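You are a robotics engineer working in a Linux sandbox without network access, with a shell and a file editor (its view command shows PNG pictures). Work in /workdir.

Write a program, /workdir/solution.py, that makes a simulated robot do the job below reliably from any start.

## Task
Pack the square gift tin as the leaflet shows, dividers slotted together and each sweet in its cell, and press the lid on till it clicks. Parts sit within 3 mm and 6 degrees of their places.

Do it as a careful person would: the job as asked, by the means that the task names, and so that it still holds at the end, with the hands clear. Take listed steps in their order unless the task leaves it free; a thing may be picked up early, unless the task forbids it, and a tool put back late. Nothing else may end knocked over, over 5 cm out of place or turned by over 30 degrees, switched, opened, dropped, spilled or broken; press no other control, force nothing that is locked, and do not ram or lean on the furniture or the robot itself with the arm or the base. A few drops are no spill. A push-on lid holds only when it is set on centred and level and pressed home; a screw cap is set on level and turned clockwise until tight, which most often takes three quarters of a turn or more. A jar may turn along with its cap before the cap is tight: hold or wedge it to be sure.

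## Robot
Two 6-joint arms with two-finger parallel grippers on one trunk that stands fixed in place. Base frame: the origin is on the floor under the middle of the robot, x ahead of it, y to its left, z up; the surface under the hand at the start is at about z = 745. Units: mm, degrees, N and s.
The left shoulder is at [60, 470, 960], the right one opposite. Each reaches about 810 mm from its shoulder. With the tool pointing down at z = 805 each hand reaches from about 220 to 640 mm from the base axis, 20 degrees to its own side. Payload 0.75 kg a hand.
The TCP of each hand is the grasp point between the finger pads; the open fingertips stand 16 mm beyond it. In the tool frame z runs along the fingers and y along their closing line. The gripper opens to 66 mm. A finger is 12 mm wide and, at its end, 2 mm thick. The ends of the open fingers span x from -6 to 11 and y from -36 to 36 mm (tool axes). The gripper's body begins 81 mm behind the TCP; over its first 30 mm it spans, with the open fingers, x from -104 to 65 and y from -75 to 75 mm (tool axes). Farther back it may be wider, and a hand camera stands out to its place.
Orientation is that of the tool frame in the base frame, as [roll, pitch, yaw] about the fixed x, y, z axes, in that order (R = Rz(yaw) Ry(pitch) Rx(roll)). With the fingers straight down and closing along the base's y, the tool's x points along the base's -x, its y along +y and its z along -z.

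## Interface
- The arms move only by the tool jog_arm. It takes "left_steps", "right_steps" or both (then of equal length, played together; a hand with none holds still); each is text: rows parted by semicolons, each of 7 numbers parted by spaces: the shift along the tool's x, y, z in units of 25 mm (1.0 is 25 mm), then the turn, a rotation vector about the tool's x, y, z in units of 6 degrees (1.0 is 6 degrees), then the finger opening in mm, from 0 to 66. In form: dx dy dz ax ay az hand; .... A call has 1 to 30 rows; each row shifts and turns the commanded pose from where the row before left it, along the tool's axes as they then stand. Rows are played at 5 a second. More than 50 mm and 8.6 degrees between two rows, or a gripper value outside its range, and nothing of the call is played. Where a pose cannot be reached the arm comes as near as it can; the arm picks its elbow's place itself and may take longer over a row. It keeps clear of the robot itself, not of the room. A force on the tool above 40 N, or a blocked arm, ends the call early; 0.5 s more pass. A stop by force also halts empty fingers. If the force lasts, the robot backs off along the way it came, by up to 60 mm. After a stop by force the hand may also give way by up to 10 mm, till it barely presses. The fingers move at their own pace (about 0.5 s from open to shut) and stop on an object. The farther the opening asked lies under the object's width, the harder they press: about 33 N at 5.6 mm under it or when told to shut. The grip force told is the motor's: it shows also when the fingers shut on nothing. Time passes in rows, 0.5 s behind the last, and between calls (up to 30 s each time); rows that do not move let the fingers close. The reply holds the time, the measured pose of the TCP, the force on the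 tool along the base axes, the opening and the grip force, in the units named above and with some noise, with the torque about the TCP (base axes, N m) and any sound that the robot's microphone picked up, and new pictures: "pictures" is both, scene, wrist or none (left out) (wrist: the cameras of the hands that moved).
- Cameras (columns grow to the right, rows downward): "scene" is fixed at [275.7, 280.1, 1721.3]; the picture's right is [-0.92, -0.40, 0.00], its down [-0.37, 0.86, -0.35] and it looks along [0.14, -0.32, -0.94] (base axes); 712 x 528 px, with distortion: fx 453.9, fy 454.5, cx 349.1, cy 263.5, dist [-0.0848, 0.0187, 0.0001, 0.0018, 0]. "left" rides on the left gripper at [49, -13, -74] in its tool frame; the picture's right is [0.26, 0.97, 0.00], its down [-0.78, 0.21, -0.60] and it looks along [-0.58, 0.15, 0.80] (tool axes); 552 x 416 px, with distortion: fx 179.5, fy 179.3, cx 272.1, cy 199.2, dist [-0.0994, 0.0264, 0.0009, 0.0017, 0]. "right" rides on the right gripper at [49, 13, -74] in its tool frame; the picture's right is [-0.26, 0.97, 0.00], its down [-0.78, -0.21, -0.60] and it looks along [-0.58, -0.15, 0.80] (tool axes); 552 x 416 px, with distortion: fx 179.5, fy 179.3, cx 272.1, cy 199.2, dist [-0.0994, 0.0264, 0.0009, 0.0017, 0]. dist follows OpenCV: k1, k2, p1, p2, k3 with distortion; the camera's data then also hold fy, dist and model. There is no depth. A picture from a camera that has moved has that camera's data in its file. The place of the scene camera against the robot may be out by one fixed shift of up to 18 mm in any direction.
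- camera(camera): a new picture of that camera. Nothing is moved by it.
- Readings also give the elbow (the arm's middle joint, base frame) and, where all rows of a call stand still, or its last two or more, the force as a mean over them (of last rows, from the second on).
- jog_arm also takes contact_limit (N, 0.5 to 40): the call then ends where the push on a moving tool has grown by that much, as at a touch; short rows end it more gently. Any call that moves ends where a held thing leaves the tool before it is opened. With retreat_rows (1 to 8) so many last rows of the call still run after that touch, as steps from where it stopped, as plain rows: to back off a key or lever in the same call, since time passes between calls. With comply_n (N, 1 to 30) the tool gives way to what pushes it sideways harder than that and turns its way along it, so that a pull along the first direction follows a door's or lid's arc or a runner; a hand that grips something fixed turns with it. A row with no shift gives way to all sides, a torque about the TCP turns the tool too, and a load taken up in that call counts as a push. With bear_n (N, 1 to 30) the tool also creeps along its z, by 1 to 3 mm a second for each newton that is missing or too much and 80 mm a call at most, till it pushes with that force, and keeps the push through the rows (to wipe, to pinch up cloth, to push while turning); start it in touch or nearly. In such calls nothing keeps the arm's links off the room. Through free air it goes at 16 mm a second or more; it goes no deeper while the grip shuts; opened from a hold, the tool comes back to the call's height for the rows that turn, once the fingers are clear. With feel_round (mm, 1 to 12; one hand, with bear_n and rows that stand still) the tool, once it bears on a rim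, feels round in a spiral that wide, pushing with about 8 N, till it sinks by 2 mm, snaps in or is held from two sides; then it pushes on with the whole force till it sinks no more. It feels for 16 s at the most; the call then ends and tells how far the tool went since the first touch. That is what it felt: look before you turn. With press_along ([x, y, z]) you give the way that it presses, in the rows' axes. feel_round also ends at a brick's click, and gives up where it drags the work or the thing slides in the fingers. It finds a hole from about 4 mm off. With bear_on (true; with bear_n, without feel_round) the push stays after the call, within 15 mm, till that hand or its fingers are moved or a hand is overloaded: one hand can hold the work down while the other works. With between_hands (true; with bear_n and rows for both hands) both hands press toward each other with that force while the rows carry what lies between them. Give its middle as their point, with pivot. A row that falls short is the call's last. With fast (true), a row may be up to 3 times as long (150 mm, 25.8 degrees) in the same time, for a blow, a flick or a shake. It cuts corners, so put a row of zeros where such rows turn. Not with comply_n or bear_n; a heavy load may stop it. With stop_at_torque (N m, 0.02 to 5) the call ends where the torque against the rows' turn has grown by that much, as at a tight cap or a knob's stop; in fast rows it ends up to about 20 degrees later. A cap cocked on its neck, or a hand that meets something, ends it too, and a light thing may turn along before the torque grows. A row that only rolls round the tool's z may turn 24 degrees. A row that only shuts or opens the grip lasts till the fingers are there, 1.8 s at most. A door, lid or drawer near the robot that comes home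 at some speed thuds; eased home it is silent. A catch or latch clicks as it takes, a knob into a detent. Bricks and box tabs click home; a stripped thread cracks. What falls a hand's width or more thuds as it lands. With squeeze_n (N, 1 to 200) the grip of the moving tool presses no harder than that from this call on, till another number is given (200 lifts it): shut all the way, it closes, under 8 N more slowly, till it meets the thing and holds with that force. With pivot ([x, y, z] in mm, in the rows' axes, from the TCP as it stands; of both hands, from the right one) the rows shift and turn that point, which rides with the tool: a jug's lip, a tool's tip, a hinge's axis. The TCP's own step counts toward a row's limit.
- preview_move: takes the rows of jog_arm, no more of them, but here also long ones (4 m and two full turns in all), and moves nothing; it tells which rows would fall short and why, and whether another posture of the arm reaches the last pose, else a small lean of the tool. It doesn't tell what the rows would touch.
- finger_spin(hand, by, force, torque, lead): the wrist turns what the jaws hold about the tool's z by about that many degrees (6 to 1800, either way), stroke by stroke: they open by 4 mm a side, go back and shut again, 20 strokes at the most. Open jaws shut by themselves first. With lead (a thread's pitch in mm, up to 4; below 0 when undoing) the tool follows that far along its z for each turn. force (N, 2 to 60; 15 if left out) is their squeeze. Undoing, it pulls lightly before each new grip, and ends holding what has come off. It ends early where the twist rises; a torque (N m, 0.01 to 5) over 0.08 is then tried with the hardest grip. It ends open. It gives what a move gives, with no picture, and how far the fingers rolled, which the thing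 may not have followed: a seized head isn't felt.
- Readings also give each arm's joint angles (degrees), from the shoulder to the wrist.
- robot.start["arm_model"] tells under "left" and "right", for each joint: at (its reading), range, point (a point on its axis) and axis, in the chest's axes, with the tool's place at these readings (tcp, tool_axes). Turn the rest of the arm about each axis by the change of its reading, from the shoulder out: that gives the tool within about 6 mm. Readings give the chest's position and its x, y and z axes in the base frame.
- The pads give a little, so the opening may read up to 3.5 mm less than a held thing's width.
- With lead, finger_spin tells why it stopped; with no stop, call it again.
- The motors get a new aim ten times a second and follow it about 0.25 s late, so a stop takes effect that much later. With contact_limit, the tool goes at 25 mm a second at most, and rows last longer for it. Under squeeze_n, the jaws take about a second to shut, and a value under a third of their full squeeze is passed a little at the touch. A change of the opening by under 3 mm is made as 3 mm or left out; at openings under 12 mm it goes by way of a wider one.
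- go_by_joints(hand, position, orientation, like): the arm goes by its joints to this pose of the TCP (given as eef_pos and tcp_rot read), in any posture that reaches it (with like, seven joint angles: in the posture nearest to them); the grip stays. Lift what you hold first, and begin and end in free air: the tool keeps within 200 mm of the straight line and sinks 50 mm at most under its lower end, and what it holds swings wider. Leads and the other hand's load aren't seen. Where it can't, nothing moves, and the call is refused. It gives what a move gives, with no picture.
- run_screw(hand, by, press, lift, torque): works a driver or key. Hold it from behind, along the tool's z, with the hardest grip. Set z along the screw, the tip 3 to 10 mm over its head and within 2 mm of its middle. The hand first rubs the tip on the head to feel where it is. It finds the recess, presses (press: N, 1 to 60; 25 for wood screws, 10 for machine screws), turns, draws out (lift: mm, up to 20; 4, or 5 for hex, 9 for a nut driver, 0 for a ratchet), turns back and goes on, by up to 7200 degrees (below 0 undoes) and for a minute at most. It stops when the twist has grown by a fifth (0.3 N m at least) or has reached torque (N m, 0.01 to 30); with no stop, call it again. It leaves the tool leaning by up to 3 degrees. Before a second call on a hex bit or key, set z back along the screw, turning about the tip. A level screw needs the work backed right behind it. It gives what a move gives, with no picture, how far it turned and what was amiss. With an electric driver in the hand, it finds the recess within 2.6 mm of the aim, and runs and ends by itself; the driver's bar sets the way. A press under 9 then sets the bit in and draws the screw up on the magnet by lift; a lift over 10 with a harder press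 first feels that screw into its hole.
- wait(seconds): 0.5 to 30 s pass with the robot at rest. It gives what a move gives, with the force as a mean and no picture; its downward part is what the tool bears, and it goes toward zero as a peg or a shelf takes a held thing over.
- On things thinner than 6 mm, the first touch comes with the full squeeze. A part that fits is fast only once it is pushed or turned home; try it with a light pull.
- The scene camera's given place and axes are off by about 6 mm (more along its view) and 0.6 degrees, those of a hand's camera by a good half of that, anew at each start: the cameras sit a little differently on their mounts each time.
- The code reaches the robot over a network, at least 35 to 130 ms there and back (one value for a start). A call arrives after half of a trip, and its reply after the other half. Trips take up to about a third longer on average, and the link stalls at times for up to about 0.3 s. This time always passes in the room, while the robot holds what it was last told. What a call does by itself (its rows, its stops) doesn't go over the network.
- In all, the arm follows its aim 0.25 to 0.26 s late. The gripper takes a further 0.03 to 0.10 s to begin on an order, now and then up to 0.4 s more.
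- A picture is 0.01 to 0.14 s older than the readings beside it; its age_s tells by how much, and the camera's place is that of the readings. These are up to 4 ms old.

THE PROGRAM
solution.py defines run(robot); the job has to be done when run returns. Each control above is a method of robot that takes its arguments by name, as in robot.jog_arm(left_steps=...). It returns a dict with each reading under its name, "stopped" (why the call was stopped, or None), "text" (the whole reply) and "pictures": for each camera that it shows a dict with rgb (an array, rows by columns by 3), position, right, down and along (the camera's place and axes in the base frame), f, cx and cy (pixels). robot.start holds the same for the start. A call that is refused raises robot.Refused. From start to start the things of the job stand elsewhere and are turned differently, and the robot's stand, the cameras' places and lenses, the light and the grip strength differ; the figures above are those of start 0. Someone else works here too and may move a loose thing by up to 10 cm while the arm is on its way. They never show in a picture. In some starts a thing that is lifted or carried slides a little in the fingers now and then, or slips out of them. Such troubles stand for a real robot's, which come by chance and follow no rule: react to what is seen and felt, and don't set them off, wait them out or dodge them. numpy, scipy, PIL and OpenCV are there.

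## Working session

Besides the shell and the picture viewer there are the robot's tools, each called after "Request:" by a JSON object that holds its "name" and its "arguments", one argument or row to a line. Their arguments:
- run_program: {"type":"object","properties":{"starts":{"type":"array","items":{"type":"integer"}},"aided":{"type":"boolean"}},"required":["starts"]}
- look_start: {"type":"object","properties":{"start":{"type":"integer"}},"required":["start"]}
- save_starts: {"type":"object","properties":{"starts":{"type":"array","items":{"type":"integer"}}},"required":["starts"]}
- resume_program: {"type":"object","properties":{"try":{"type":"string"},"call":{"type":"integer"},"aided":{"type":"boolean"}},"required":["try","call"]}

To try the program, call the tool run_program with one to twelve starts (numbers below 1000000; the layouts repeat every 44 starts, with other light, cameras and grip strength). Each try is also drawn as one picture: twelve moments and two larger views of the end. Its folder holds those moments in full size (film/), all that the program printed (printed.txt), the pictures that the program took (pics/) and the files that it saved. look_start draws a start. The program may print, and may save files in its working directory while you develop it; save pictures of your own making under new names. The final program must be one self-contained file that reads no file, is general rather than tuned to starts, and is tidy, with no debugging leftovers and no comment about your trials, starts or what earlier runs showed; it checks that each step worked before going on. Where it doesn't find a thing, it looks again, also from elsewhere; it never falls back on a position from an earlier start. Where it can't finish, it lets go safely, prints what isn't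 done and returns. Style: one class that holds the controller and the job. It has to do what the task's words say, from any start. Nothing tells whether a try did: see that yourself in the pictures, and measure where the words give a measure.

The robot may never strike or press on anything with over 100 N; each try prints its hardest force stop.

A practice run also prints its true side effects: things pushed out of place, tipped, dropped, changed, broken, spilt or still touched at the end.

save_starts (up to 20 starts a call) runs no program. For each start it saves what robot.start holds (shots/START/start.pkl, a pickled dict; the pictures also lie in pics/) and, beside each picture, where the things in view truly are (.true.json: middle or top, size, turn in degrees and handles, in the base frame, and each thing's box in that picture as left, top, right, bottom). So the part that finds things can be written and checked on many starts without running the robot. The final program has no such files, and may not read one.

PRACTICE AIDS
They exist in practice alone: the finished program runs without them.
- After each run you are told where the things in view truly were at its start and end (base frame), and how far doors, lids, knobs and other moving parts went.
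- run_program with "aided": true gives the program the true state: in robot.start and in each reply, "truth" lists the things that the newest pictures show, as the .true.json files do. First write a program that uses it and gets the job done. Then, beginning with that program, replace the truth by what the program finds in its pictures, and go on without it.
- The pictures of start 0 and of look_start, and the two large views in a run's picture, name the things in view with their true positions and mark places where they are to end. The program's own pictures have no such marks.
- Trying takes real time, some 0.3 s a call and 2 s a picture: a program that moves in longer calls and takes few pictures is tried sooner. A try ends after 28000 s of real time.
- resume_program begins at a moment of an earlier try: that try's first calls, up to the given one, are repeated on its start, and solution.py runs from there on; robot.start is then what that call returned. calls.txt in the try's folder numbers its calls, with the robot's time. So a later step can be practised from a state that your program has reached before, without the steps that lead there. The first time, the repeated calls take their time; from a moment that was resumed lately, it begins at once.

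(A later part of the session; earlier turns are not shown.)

View /workdir/v/b.png

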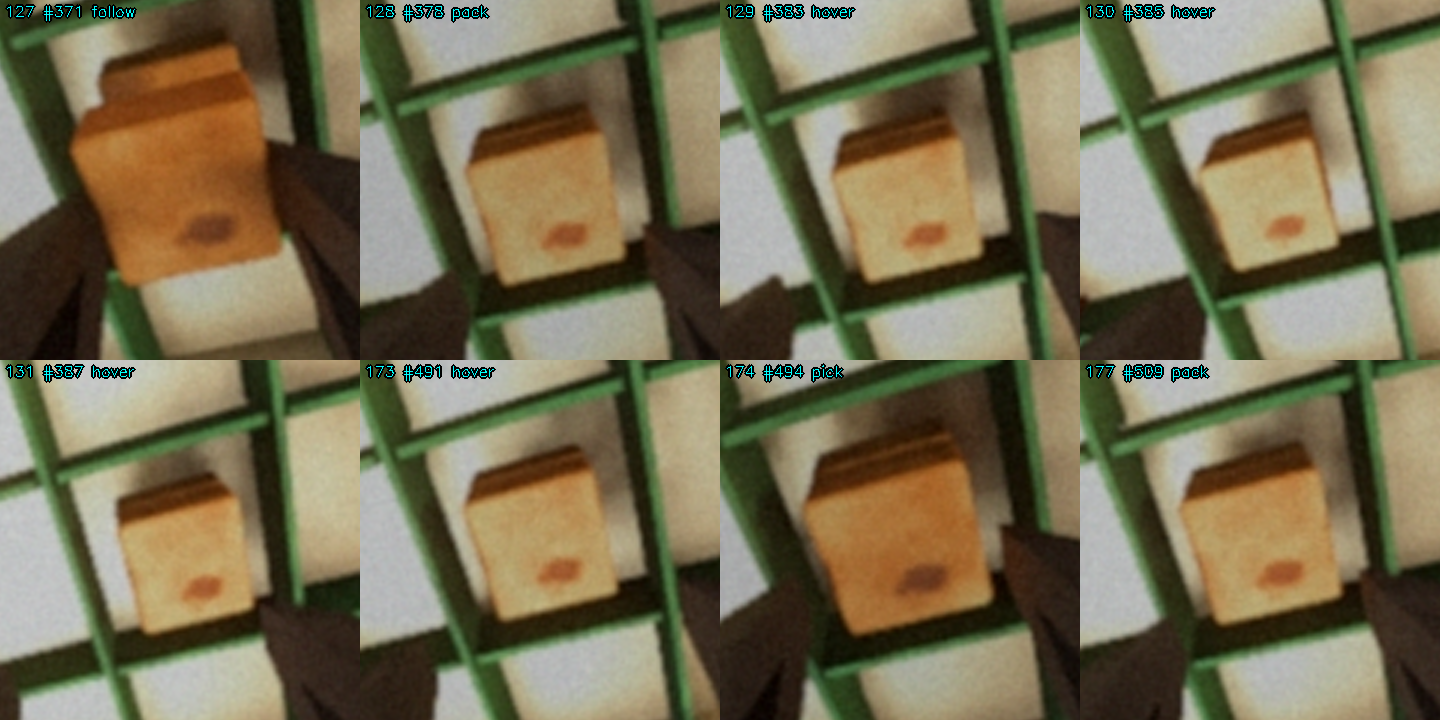

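View /workdir/v/a.png

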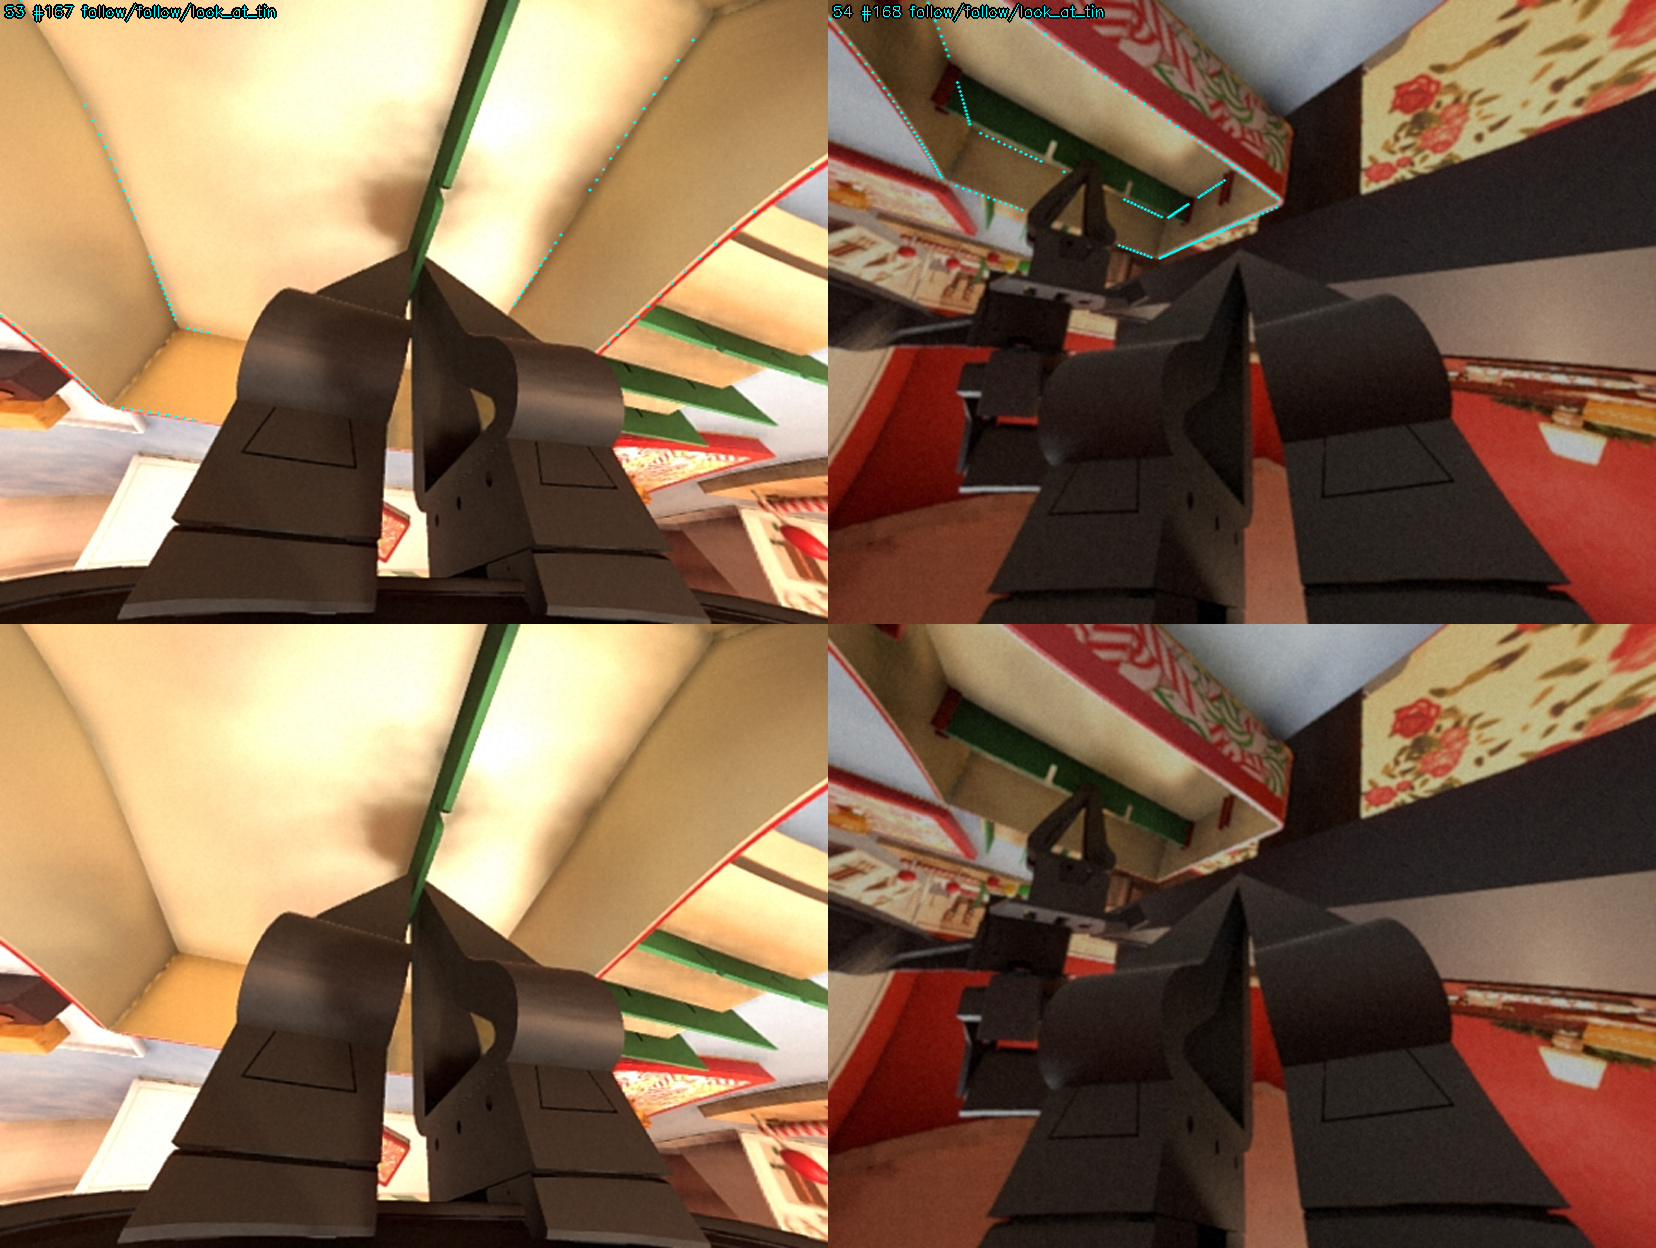

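```bash
cd /workdir && sed -n 1,290p src/b_vis.py
```

```text
# ------------------------------------------------------------------------------------ vision

def project(view, points):
    local = (points - view.pose[:3, 3]) @ view.pose[:3, :3]
    depth = np.maximum(local[..., 2], 1e-3)
    x, y = np.clip(local[..., 0] / depth, -9, 9), np.clip(local[..., 1] / depth, -9, 9)
    k1, k2, p1, p2, k3 = view.dist
    r = x * x + y * y
    gain = 1 + np.polyval([k3, k2, k1, 0], np.minimum(r, view.field))
    bent = np.stack([x * gain + 2 * p1 * x * y + p2 * (r + 2 * x * x),
                     y * gain + 2 * p2 * x * y + p1 * (r + 2 * y * y)], -1)
    return bent * view.focal + view.centre


def in_picture(view, pixels, border=3):
    return np.all((pixels > border) & (pixels < np.array(view.rgb.shape[1::-1]) - 1 - border), -1)


def sample(image, pixels):
    return cv2.remap(image, pixels.astype(np.float32), None, cv2.INTER_LINEAR, borderMode=cv2.BORDER_REPLICATE)


def make_view(picture):
    pose = shift(*picture["position"])
    pose[:3, :3] = Rotation.from_matrix(np.array([picture[k] for k in ("right", "down", "along")]).T).as_matrix()
    focal = np.array([picture["f"], picture.get("fy", picture["f"])])
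    centre = np.array([picture["cx"], picture["cy"]]) - 0.5
    return SimpleNamespace(rgb=np.asarray(picture["rgb"], np.float32), pose=pose, focal=focal, centre=centre,
                           dist=picture.get("dist", np.zeros(5)), field=1.6 * np.sum((centre / focal) ** 2),
                           side=None, hands=[])


def ramp(value, low, high):
    return np.clip((value - low) / (high - low), 0, 1)


def colour(name, rgb):
    """How surely (0 to 1) each pixel has the named colour."""
    r, g, b = np.moveaxis(rgb / (rgb.max(-1, keepdims=True) + 12), -1, 0)
    if name == "green":
        return ramp(g - np.maximum(r, b) + 0.07 * ramp(rgb[..., 1], 60, 25) * ramp(g - b, 0.15, 0.3), 0.03, 0.14)
    if name == "red":
        return ramp(r - g - np.abs(g - b), 0.22, 0.42)
    if name == "orange":
        return ramp(rgb @ np.float32([1, -0.5, -0.65]), 22, 90)
    return ramp(g - b, 0.05, 0.14) * ramp(2 * g - r - b, -0.12, -0.04) * ramp(r - g, -0.05, -0.01)


# Each kind of edge: the colour mix that rises outward across it, the colour that must end there,
# and the rise that counts as a clear edge.
EDGE_KINDS = {"rim": ((1, -2, 1), None, 24), "floor": ((0.5, 0, -1), None, 12), "red": ((-1, 2, -1), None, 40),
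              "frill": ((1, -1, 0), None, 14), "case": ((0, 1, 0), None, 40), "any": ((1, 1, 1), None, 30),
              "dark": ((0.3, 0.4, 0.3), None, 40), "pecan": ((-0.7, -0.3, 0.8), None, 20),
              "green": ((0.8, 0, 0.2), "green", 24), "orange": ((-1, 0.5, 0.65), "orange", 26),
              "brown": ((-0.3, 1, 0.1), None, 32), "shade": ((-0.5, -0.5, 0), None, 24)}


def edge(kind, start, end, outward, spacing=4.0):
    """Points along a straight edge, with its direction and a step toward its outer side."""
    start, end = np.array(start, float), np.array(end, float)
    length = np.linalg.norm(end - start)
    count = max(1, round(length / spacing))
    points = start + np.outer((np.arange(count) + 0.5) / count, end - start)
    return kind, points, np.tile((end - start) / length, (count, 1)), np.tile(np.array(outward, float), (count, 1))


def outline(kind, size, eye, spacing=(2, 2, 2.5), bevel=2.4):
    """The edges of a box that part it from its background as seen from the eye."""
    half = np.array(size) / 2
    middle = np.array([0, 0, half[2]])
    edges = []
    for along, sa, sb in itertools.product(range(3), (1, -1), (1, -1)):
        axis, a, b = np.roll(np.eye(3), -along, 0) * [[1], [sa], [sb]]
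        at = middle + (a + b) * half
        if ((eye - at) @ a > 0) != ((eye - at) @ b > 0) and half[along] > 2:
            outward = np.cross(axis, eye - at)
            outward *= np.sign(outward @ (a + b)) / np.linalg.norm(outward)
            at = at + bevel * (outward - a - b)
            run = axis * (half - bevel - 1)
            edges.append(edge(kind, at - run, at + run, outward, spacing[along]))
    return edges


def square(edges_of_side, eye):
    """The edges of one side of a square thing, repeated on all four."""
    edges = []
    for k in range(4):
        quarter = turn("z", 90 * k)[:3, :3]
        edges += [(kind, *(part @ quarter.T for part in parts)) for kind, *parts in edges_of_side(eye @ quarter)]
    return edges


def tin_edges(eye):
    def side(eye):
        band = (1.95, 0, -13 if eye[0] - TIN_OUT > 0.02 * (eye[2] - TIN_TOP) else 0)
        edges = [edge("rim", (91.2, -86, TIN_TOP), (91.2, 86, TIN_TOP), band)]
        for a, b in ((-86, -38), (-22, 22), (38, 86)):
            kind, points, along, outward = edge("floor", (TIN_IN, a, TIN_FLOOR), (TIN_IN, b, TIN_FLOOR), (1, 0, 0))
            mouth = points + (eye - points) * (TIN_TOP - TIN_FLOOR) / (eye[2] - TIN_FLOOR)
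            seen = np.abs(mouth[:, :2]).max(1) < TIN_IN - 5
            edges.append((kind, points[seen], along[seen], outward[seen]))
        return edges
    return square(side, eye)


def lid_edges(eye):
    half, top = SIZE["lid"][0] / 2, SIZE["lid"][2]

    def side(eye):
        z = LID_BEAD if eye[0] > half else top
        return [edge("rim", (LID_PRINT, -80, top), (LID_PRINT, 80, top), (half - LID_PRINT, 0, 0)),
                edge("red", (half, -86, z), (half, 86, z), (1, 0, 0))]
    return square(side, eye)


def circle(count):
    angle = np.linspace(0, 2 * math.pi, count, endpoint=False)
    return np.c_[np.cos(angle), np.sin(angle), 0 * angle]


def ball_edge(eye):
    """The outline of a snowball where it stands out of its case."""
    sight, outward = eye - (0, 0, FRILL_TOP), circle(36)
    frame, sine = Rotation.align_vectors([sight], [(0, 0, 1)])[0], BALL_RADIUS / np.linalg.norm(sight)
    normal = frame.apply(outward * math.sqrt(1 - sine ** 2) + (0, 0, sine))
    far, along = normal[:, 2] > 0.3, frame.apply(np.cross((0, 0, 1), outward))
    return "any", normal[far] * BALL_RADIUS + (0, 0, FRILL_TOP), along[far], normal[far]


def snowball_edges(eye):
    """Where the red paper case meets the ball, the outline of the case, and that of the ball over it."""
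    outward = circle(36)
    inner, top, foot = (outward * radius + (0, 0, z) for radius, z in CASE_RINGS)
    facing = np.sum((eye - top) * outward, 1) / (eye - top)[:, 2]
    outer = np.where(facing[:, None] > 0.3, foot, top)
    near, along = facing > -0.3, np.cross((0, 0, 1), outward)
    return [("frill", inner[near], along[near], outward[near]), ("case", outer[near], along[near], outward[near]),
            ball_edge(eye)]


def fudge_edges(eye):
    """Its outline, and that of the oval pecan, which lies along its x axis."""
    ring = circle(30)
    outward = ring / PECAN / np.linalg.norm(ring / PECAN, axis=1, keepdims=True)
    pecan = "pecan", (ring + (0, 0, 1)) * PECAN, np.cross((0, 0, 1), outward), outward
    return outline("brown", SIZE["fudge"], eye) + [pecan]


def blondie_edges(eye):
    """Its outline, and the top edges of the sides that face the eye, as these may lie in deep shade."""
    top = edge("shade", (15.9, -13.5, 16.7), (15.9, 13.5, 16.7), (1, 0, 0), 1.6)
    return outline("orange", SIZE["blondie"], eye) + square(lambda eye: [top] * int(eye[0] > 24), eye)


def finger_edges(eye):
    one = [edge("dark", (9.6, 2.2, 12.1), (13.5, 11.1, -7.5), (0.5, 1, 0.5), 2.5),
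           edge("dark", (7.6, 0, 15.67), (-0.3, 0, 15.67), (0, -1, 0.5), 1.3),
           edge("dark", (-3.3, 0.57, 10), (-14.5, 3.68, -21), (-0.3, -1, 0), 4)]
    return [(kind, (points + (0, SHOWN_GAP / 2, 0)) * flip, along * flip, outward * flip)
            for kind, points, along, outward in one for flip in ((1, 1, 1), (1, -1, 1))]


EDGES = {"tin": tin_edges, "lid": lid_edges, "card": lambda eye: outline("green", SIZE["card"], eye, (4, 4, 2), 0),
         "snowball": snowball_edges, "fudge": fudge_edges, "blondie": blondie_edges, "fingers": finger_edges,
         "covered blondie": lambda eye: outline("brown", SIZE["blondie"], eye)}


def edge_strength(kind, profiles, width):
    """How clearly an edge shows at each half pixel of each profile; 1 is a clear edge."""
    mix, inside, clear = EDGE_KINDS[kind]
    signal = (100 * np.log(profiles + 20) if kind in ("frill", "case", "pecan") else profiles) @ np.float32(mix) / clear
    strength = 4 * ndimage.gaussian_filter1d(signal, 1.2, axis=1, order=1)
    if kind == "any":
        strength = 4 * np.linalg.norm(ndimage.gaussian_filter1d(profiles, 1.2, axis=1, order=1), axis=2) / clear
    if kind == "rim":
        ridge = -10 * ndimage.gaussian_filter1d(signal, 2, axis=1, order=2)
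        strength = np.where(width[:, None] < 2.6, ridge, strength)
    if inside:
        member = colour(inside, profiles)
        ends = ndimage.maximum_filter1d(np.roll(member, 3, 1), 3, axis=1) - np.roll(member, -4, 1)
        strength *= ramp(ndimage.maximum_filter1d(ends, 3, axis=1), 0.1, 0.5)
    return strength


def visible_edges(view, kind, pose, solids=(), alike=()):
    """The edge points of a thing that no solid hides and that lie on no like-coloured one, by kind of edge.

    Each has its pixel, the edge's direction and outward normal there, the width of the band
    outside it, and its motion along the normal per unit of the thing's own twist.
    """
    eye = view.pose[:3, 3]
    edges = sorted(EDGES[kind](carry(inverse(pose), eye)), key=lambda e: e[0])
    for name, group in itertools.groupby(edges, key=lambda e: e[0]):
        points, along, outward = (np.concatenate(part) for part in list(zip(*group))[1:])
        world = carry(pose, points)
        pixels = project(view, world)
        seen = in_picture(view, pixels) & ~blocked(eye, world, [*view.hands, *solids])
        seen &= ~blocked(eye, world, alike, 0, 9)
        if seen.any():
            points, along, outward, pixels = points[seen], along[seen], outward[seen], pixels[seen]
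            flow = np.stack([project(view, carry(pose, points + 0.1 * axis)) - pixels for axis in np.eye(3)], -1) * 10
            tangent = np.einsum("nij,nj->ni", flow, along)
            tangent /= np.linalg.norm(tangent, axis=1, keepdims=True) + 1e-9
            normal = tangent[:, ::-1] * (1, -1)
            width = np.einsum("ni,nij,nj->n", normal, flow, outward)
            normal *= np.where(width < 0, -1, 1)[:, None]
            pull = np.einsum("ni,nij->nj", normal, flow)
            yield SimpleNamespace(name=name, pixels=pixels, tangent=tangent, normal=normal, width=np.abs(width),
                                  motion=np.c_[pull, np.radians(np.cross(points, pull))])


def search_edges(view, kind, pose, radius, solids, alike):
    """Looks across each visible edge point, up to radius pixels either way.

    Gives the strengths found, each point's motion, where on its profile the edge is expected, and
    whether that edge shows in any light.
    """
    steps = np.arange(-2 * radius - 8, 2 * radius + 9) / 2
    found = [(np.zeros((0, len(steps) - 14)), np.zeros((0, 6)), np.zeros(0), np.zeros(0, bool))]
    for part in visible_edges(view, kind, pose, solids, alike):
        line = part.pixels[:, None] + part.normal[:, None] * steps[:, None]
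        profiles = np.mean([sample(view.rgb, line + k * part.tangent[:, None]) for k in (-1.5, -0.5, 0.5, 1.5)], 0)
        found.append((edge_strength(part.name, profiles, part.width)[:, 7:-7], part.motion,
                      np.where((part.name == "rim") & (part.width < 2.6), part.width / 2, 0),
                      np.full(len(line), part.name not in ("floor", "shade"))))
    return [np.concatenate(part) for part in zip(*found)]


def vote(strength, motion, mean, spread):
    """The twist that lays most edge points on an edge, by a narrowing random search."""
    random = np.random.default_rng(0)
    middle = strength.shape[1] // 2
    votes = np.pad(ramp(strength, 0.25, 1), ((0, 0), (1, 1)))
    tries = mean + random.normal(size=(4000, 6)) * spread
    for blur in np.geomspace(max(middle / 6, 2), 2, 6):
        smooth = ndimage.gaussian_filter1d(ndimage.maximum_filter1d(votes, int(blur) | 1, axis=1), blur / 1.5, axis=1)
        smooth[:, [0, -1]] = 0
        index = np.clip(np.rint(2 * tries @ motion.T).astype(int) + middle + 1, 0, votes.shape[1] - 1)
        score = smooth[np.arange(len(motion)), index].sum(1) - 0.3 * np.sum(((tries - mean) / spread) ** 2, 1)
        best = tries[np.argsort(-score)[:60]]
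        a, b, c = random.integers(60, size=(3, 1500))
        tries = np.r_[best, best[a // 2] + 0.45 * (best[b] - best[c])]
    return best[0]


def nearest_peaks(strength, expected, radius):
    """Offset (pixels) and weight of the edge on each profile that is clearest and nearest."""
    before, here, after = strength[:, :-2], strength[:, 1:-1], strength[:, 2:]
    place = (np.arange(here.shape[1]) - here.shape[1] // 2) / 2 - expected[:, None]
    merit = np.where((here >= before) & (here > after), here, 0) / (1 + (place / radius) ** 2)
    at = np.arange(len(here)), merit.argmax(1)
    curve = np.minimum(before[at] - 2 * here[at] + after[at], -1e-6)
    offset = place[at] + np.clip((before[at] - after[at]) / curve, -1, 1) / 4
    return offset, ramp(here[at], 0.3, 1) * (merit[at] > 0)


def fit(kind, guess, views, spread, radius=6, solids=(), alike=()):
    """Refines a thing's pose on its edges. Spread is the guess's doubt in the thing's own axes.

    The result holds the pose, how many edge points agree with it, their share of those that
    should show, and the pose's information matrix.
    """
    spread = np.array(spread, float)
    result = SimpleNamespace(pose=guess, count=0.0, share=0.0, information=np.zeros((6, 6)))
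    for span in [r for r in (radius, radius // 3) if r > 4] + [4, 2, 2]:
        found = [search_edges(view, kind, result.pose, span, solids, alike) for view in views]
        strength, motion, expected, sure = (np.concatenate(part) for part in zip(*found))
        if len(motion) < 6:
            result.count = result.share = 0.0
            break
        back = untwist(inverse(result.pose) @ guess)
        if span > 4:
            result.pose = result.pose @ twist(vote(strength, motion, back, spread))
            continue
        offset, clear = nearest_peaks(strength, expected, span)
        step = np.zeros(6)
        for scale in np.geomspace(span / 2, 0.4, 5):
            weight = clear / (1 + ((motion @ step - offset) / scale) ** 2) / 0.7 ** 2
            result.information = motion.T @ (motion * weight[:, None])
            step = np.linalg.solve(result.information + np.diag(spread ** -2),
                                   motion.T @ (weight * offset) + back / spread ** 2)
        result.pose = result.pose @ twist(step)
        agree = (clear > 0.15) & (np.abs(motion @ step - offset) < 0.9)
        result.count, result.share = float(agree.sum()), max(agree.mean(), agree[sure].sum() / max(sure.sum(), 30))
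    return result


# What each thing looks like from above: the height to look at, the score that is worth a closer look,
# and zones (feature, weight, from, to) given as distances outside its footprint.
```

```bash
cd /workdir && ls && wc -l src/*.py && cat build.sh && cat exp/force.py && cat ed.py
```

```text
__pycache__
bias.py
build.sh
cal1.pkl
cal1.py
cal2.pkl
cal2.py
cal3.pkl
cal3.py
cal4.py
cal5.pkl
cal5.py
cal6.py
chk.py
ct.py
drops.pkl
dv.py
ed.py
ev.py
exp
final_037.py
fr.py
fr2.py
fr3.py
fr4.py
hist.py
hist2.py
lay.py
lays.py
lg.sh
lid.py
mont.py
ms.py
mt.py
pics
pk.py
pk.sh
pl.py
rs.sh
runs
rv.py
rv2.py
sh.py
shots
solution.py
sq.py
src
src_026
src_028
src_030
src_031
src_035
src_037
src_stray
st.py
st2.py
start0
sv.py
syn.py
t1.py
t10.py
t11.py
t12.py
t13.py
t14.py
t15.py
t16.py
t17.py
t18.py
t19.py
t2.py
t20.py
t21.py
t22.py
t23.py
t24.py
t3.py
t4.py
t5.py
t6.py
t7.py
t8.py
t9.py
tr.sh
tt.py
v
vt.py
zv.py
  206 src/a_geo.py
  413 src/b_vis.py
  278 src/c_plan.py
  155 src/d_ctl.py
  231 src/e_see.py
  226 src/f_hand.py
  216 src/g_job.py
    4 src/y_run.py
   78 src/z_dev.py
 1807 total
#!/bin/bash
# build.sh final | build.sh dev [exp/file.py]
cd /workdir
if [ "$1" = final ]; then cat src/[a-y]_*.py > solution.py; else cat src/[a-z]_*.py $2 > solution.py; fi
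python -m py_compile solution.py && wc -l solution.py

_grips = grips
def main(job):
    global grips
    tin = [t["centre"] for t in job.robot.start["truth"] if "gift" in t["name"]][0]
    modes = {(488, -91): "end", (427, -123): "end", (523, 1): "end", (464, -58): "end", (550, 34): "steep", (585, 73): "steep", (529, 2): "steep", (529, 118): "steep"}
    mode = next((m for p, m in modes.items() if math.dist(p, tin[:2]) < 3.5), None); print("mode", mode)
    def forced(kind):
        first = not any(k == kind for k, _ in job.packed) and not any(in_cell(t.kind, t.pose, job.tin) for t in job.loose)
        for cost, grip in _grips(kind):
            lean = -np.degrees(np.arcsin(grip[2, 0]))
            if mode == "end" and kind == "card": cost += 60 * (grip[0, 3] > -20)
            if mode == "steep" and kind not in ("card", "tin") and first: cost += 90 * (lean < 34) + 20 * (lean < 38)
            yield cost, grip
    grips = forced
    job.run()
def sub(p,a,b):
    p='/workdir/src/'+p+'.py'; s=open(p).read(); assert s.count(a)==1,(p,a,s.count(a)); open(p,'w').write(s.replace(a,b))
def fn(p,name,new):
    """replace a whole def"""
    import re
    p='/workdir/src/'+p+'.py'; L=open(p).read().split('\n')
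    i=[k for k,l in enumerate(L) if re.match(r'( {4})?def %s\('%name,l)]; assert len(i)==1,(name,i); i=i[0]
    ind=len(L[i])-len(L[i].lstrip()); j=i+1
    while j<len(L) and (not L[j].strip() or len(L[j])-len(L[j].lstrip())>ind): j+=1
    k=j
    while not L[j-1].strip(): j-=1
    open(p,'w').write('\n'.join(L[:i]+(new.strip('\n').split('\n')+L[j:] if new else L[k:])))
```

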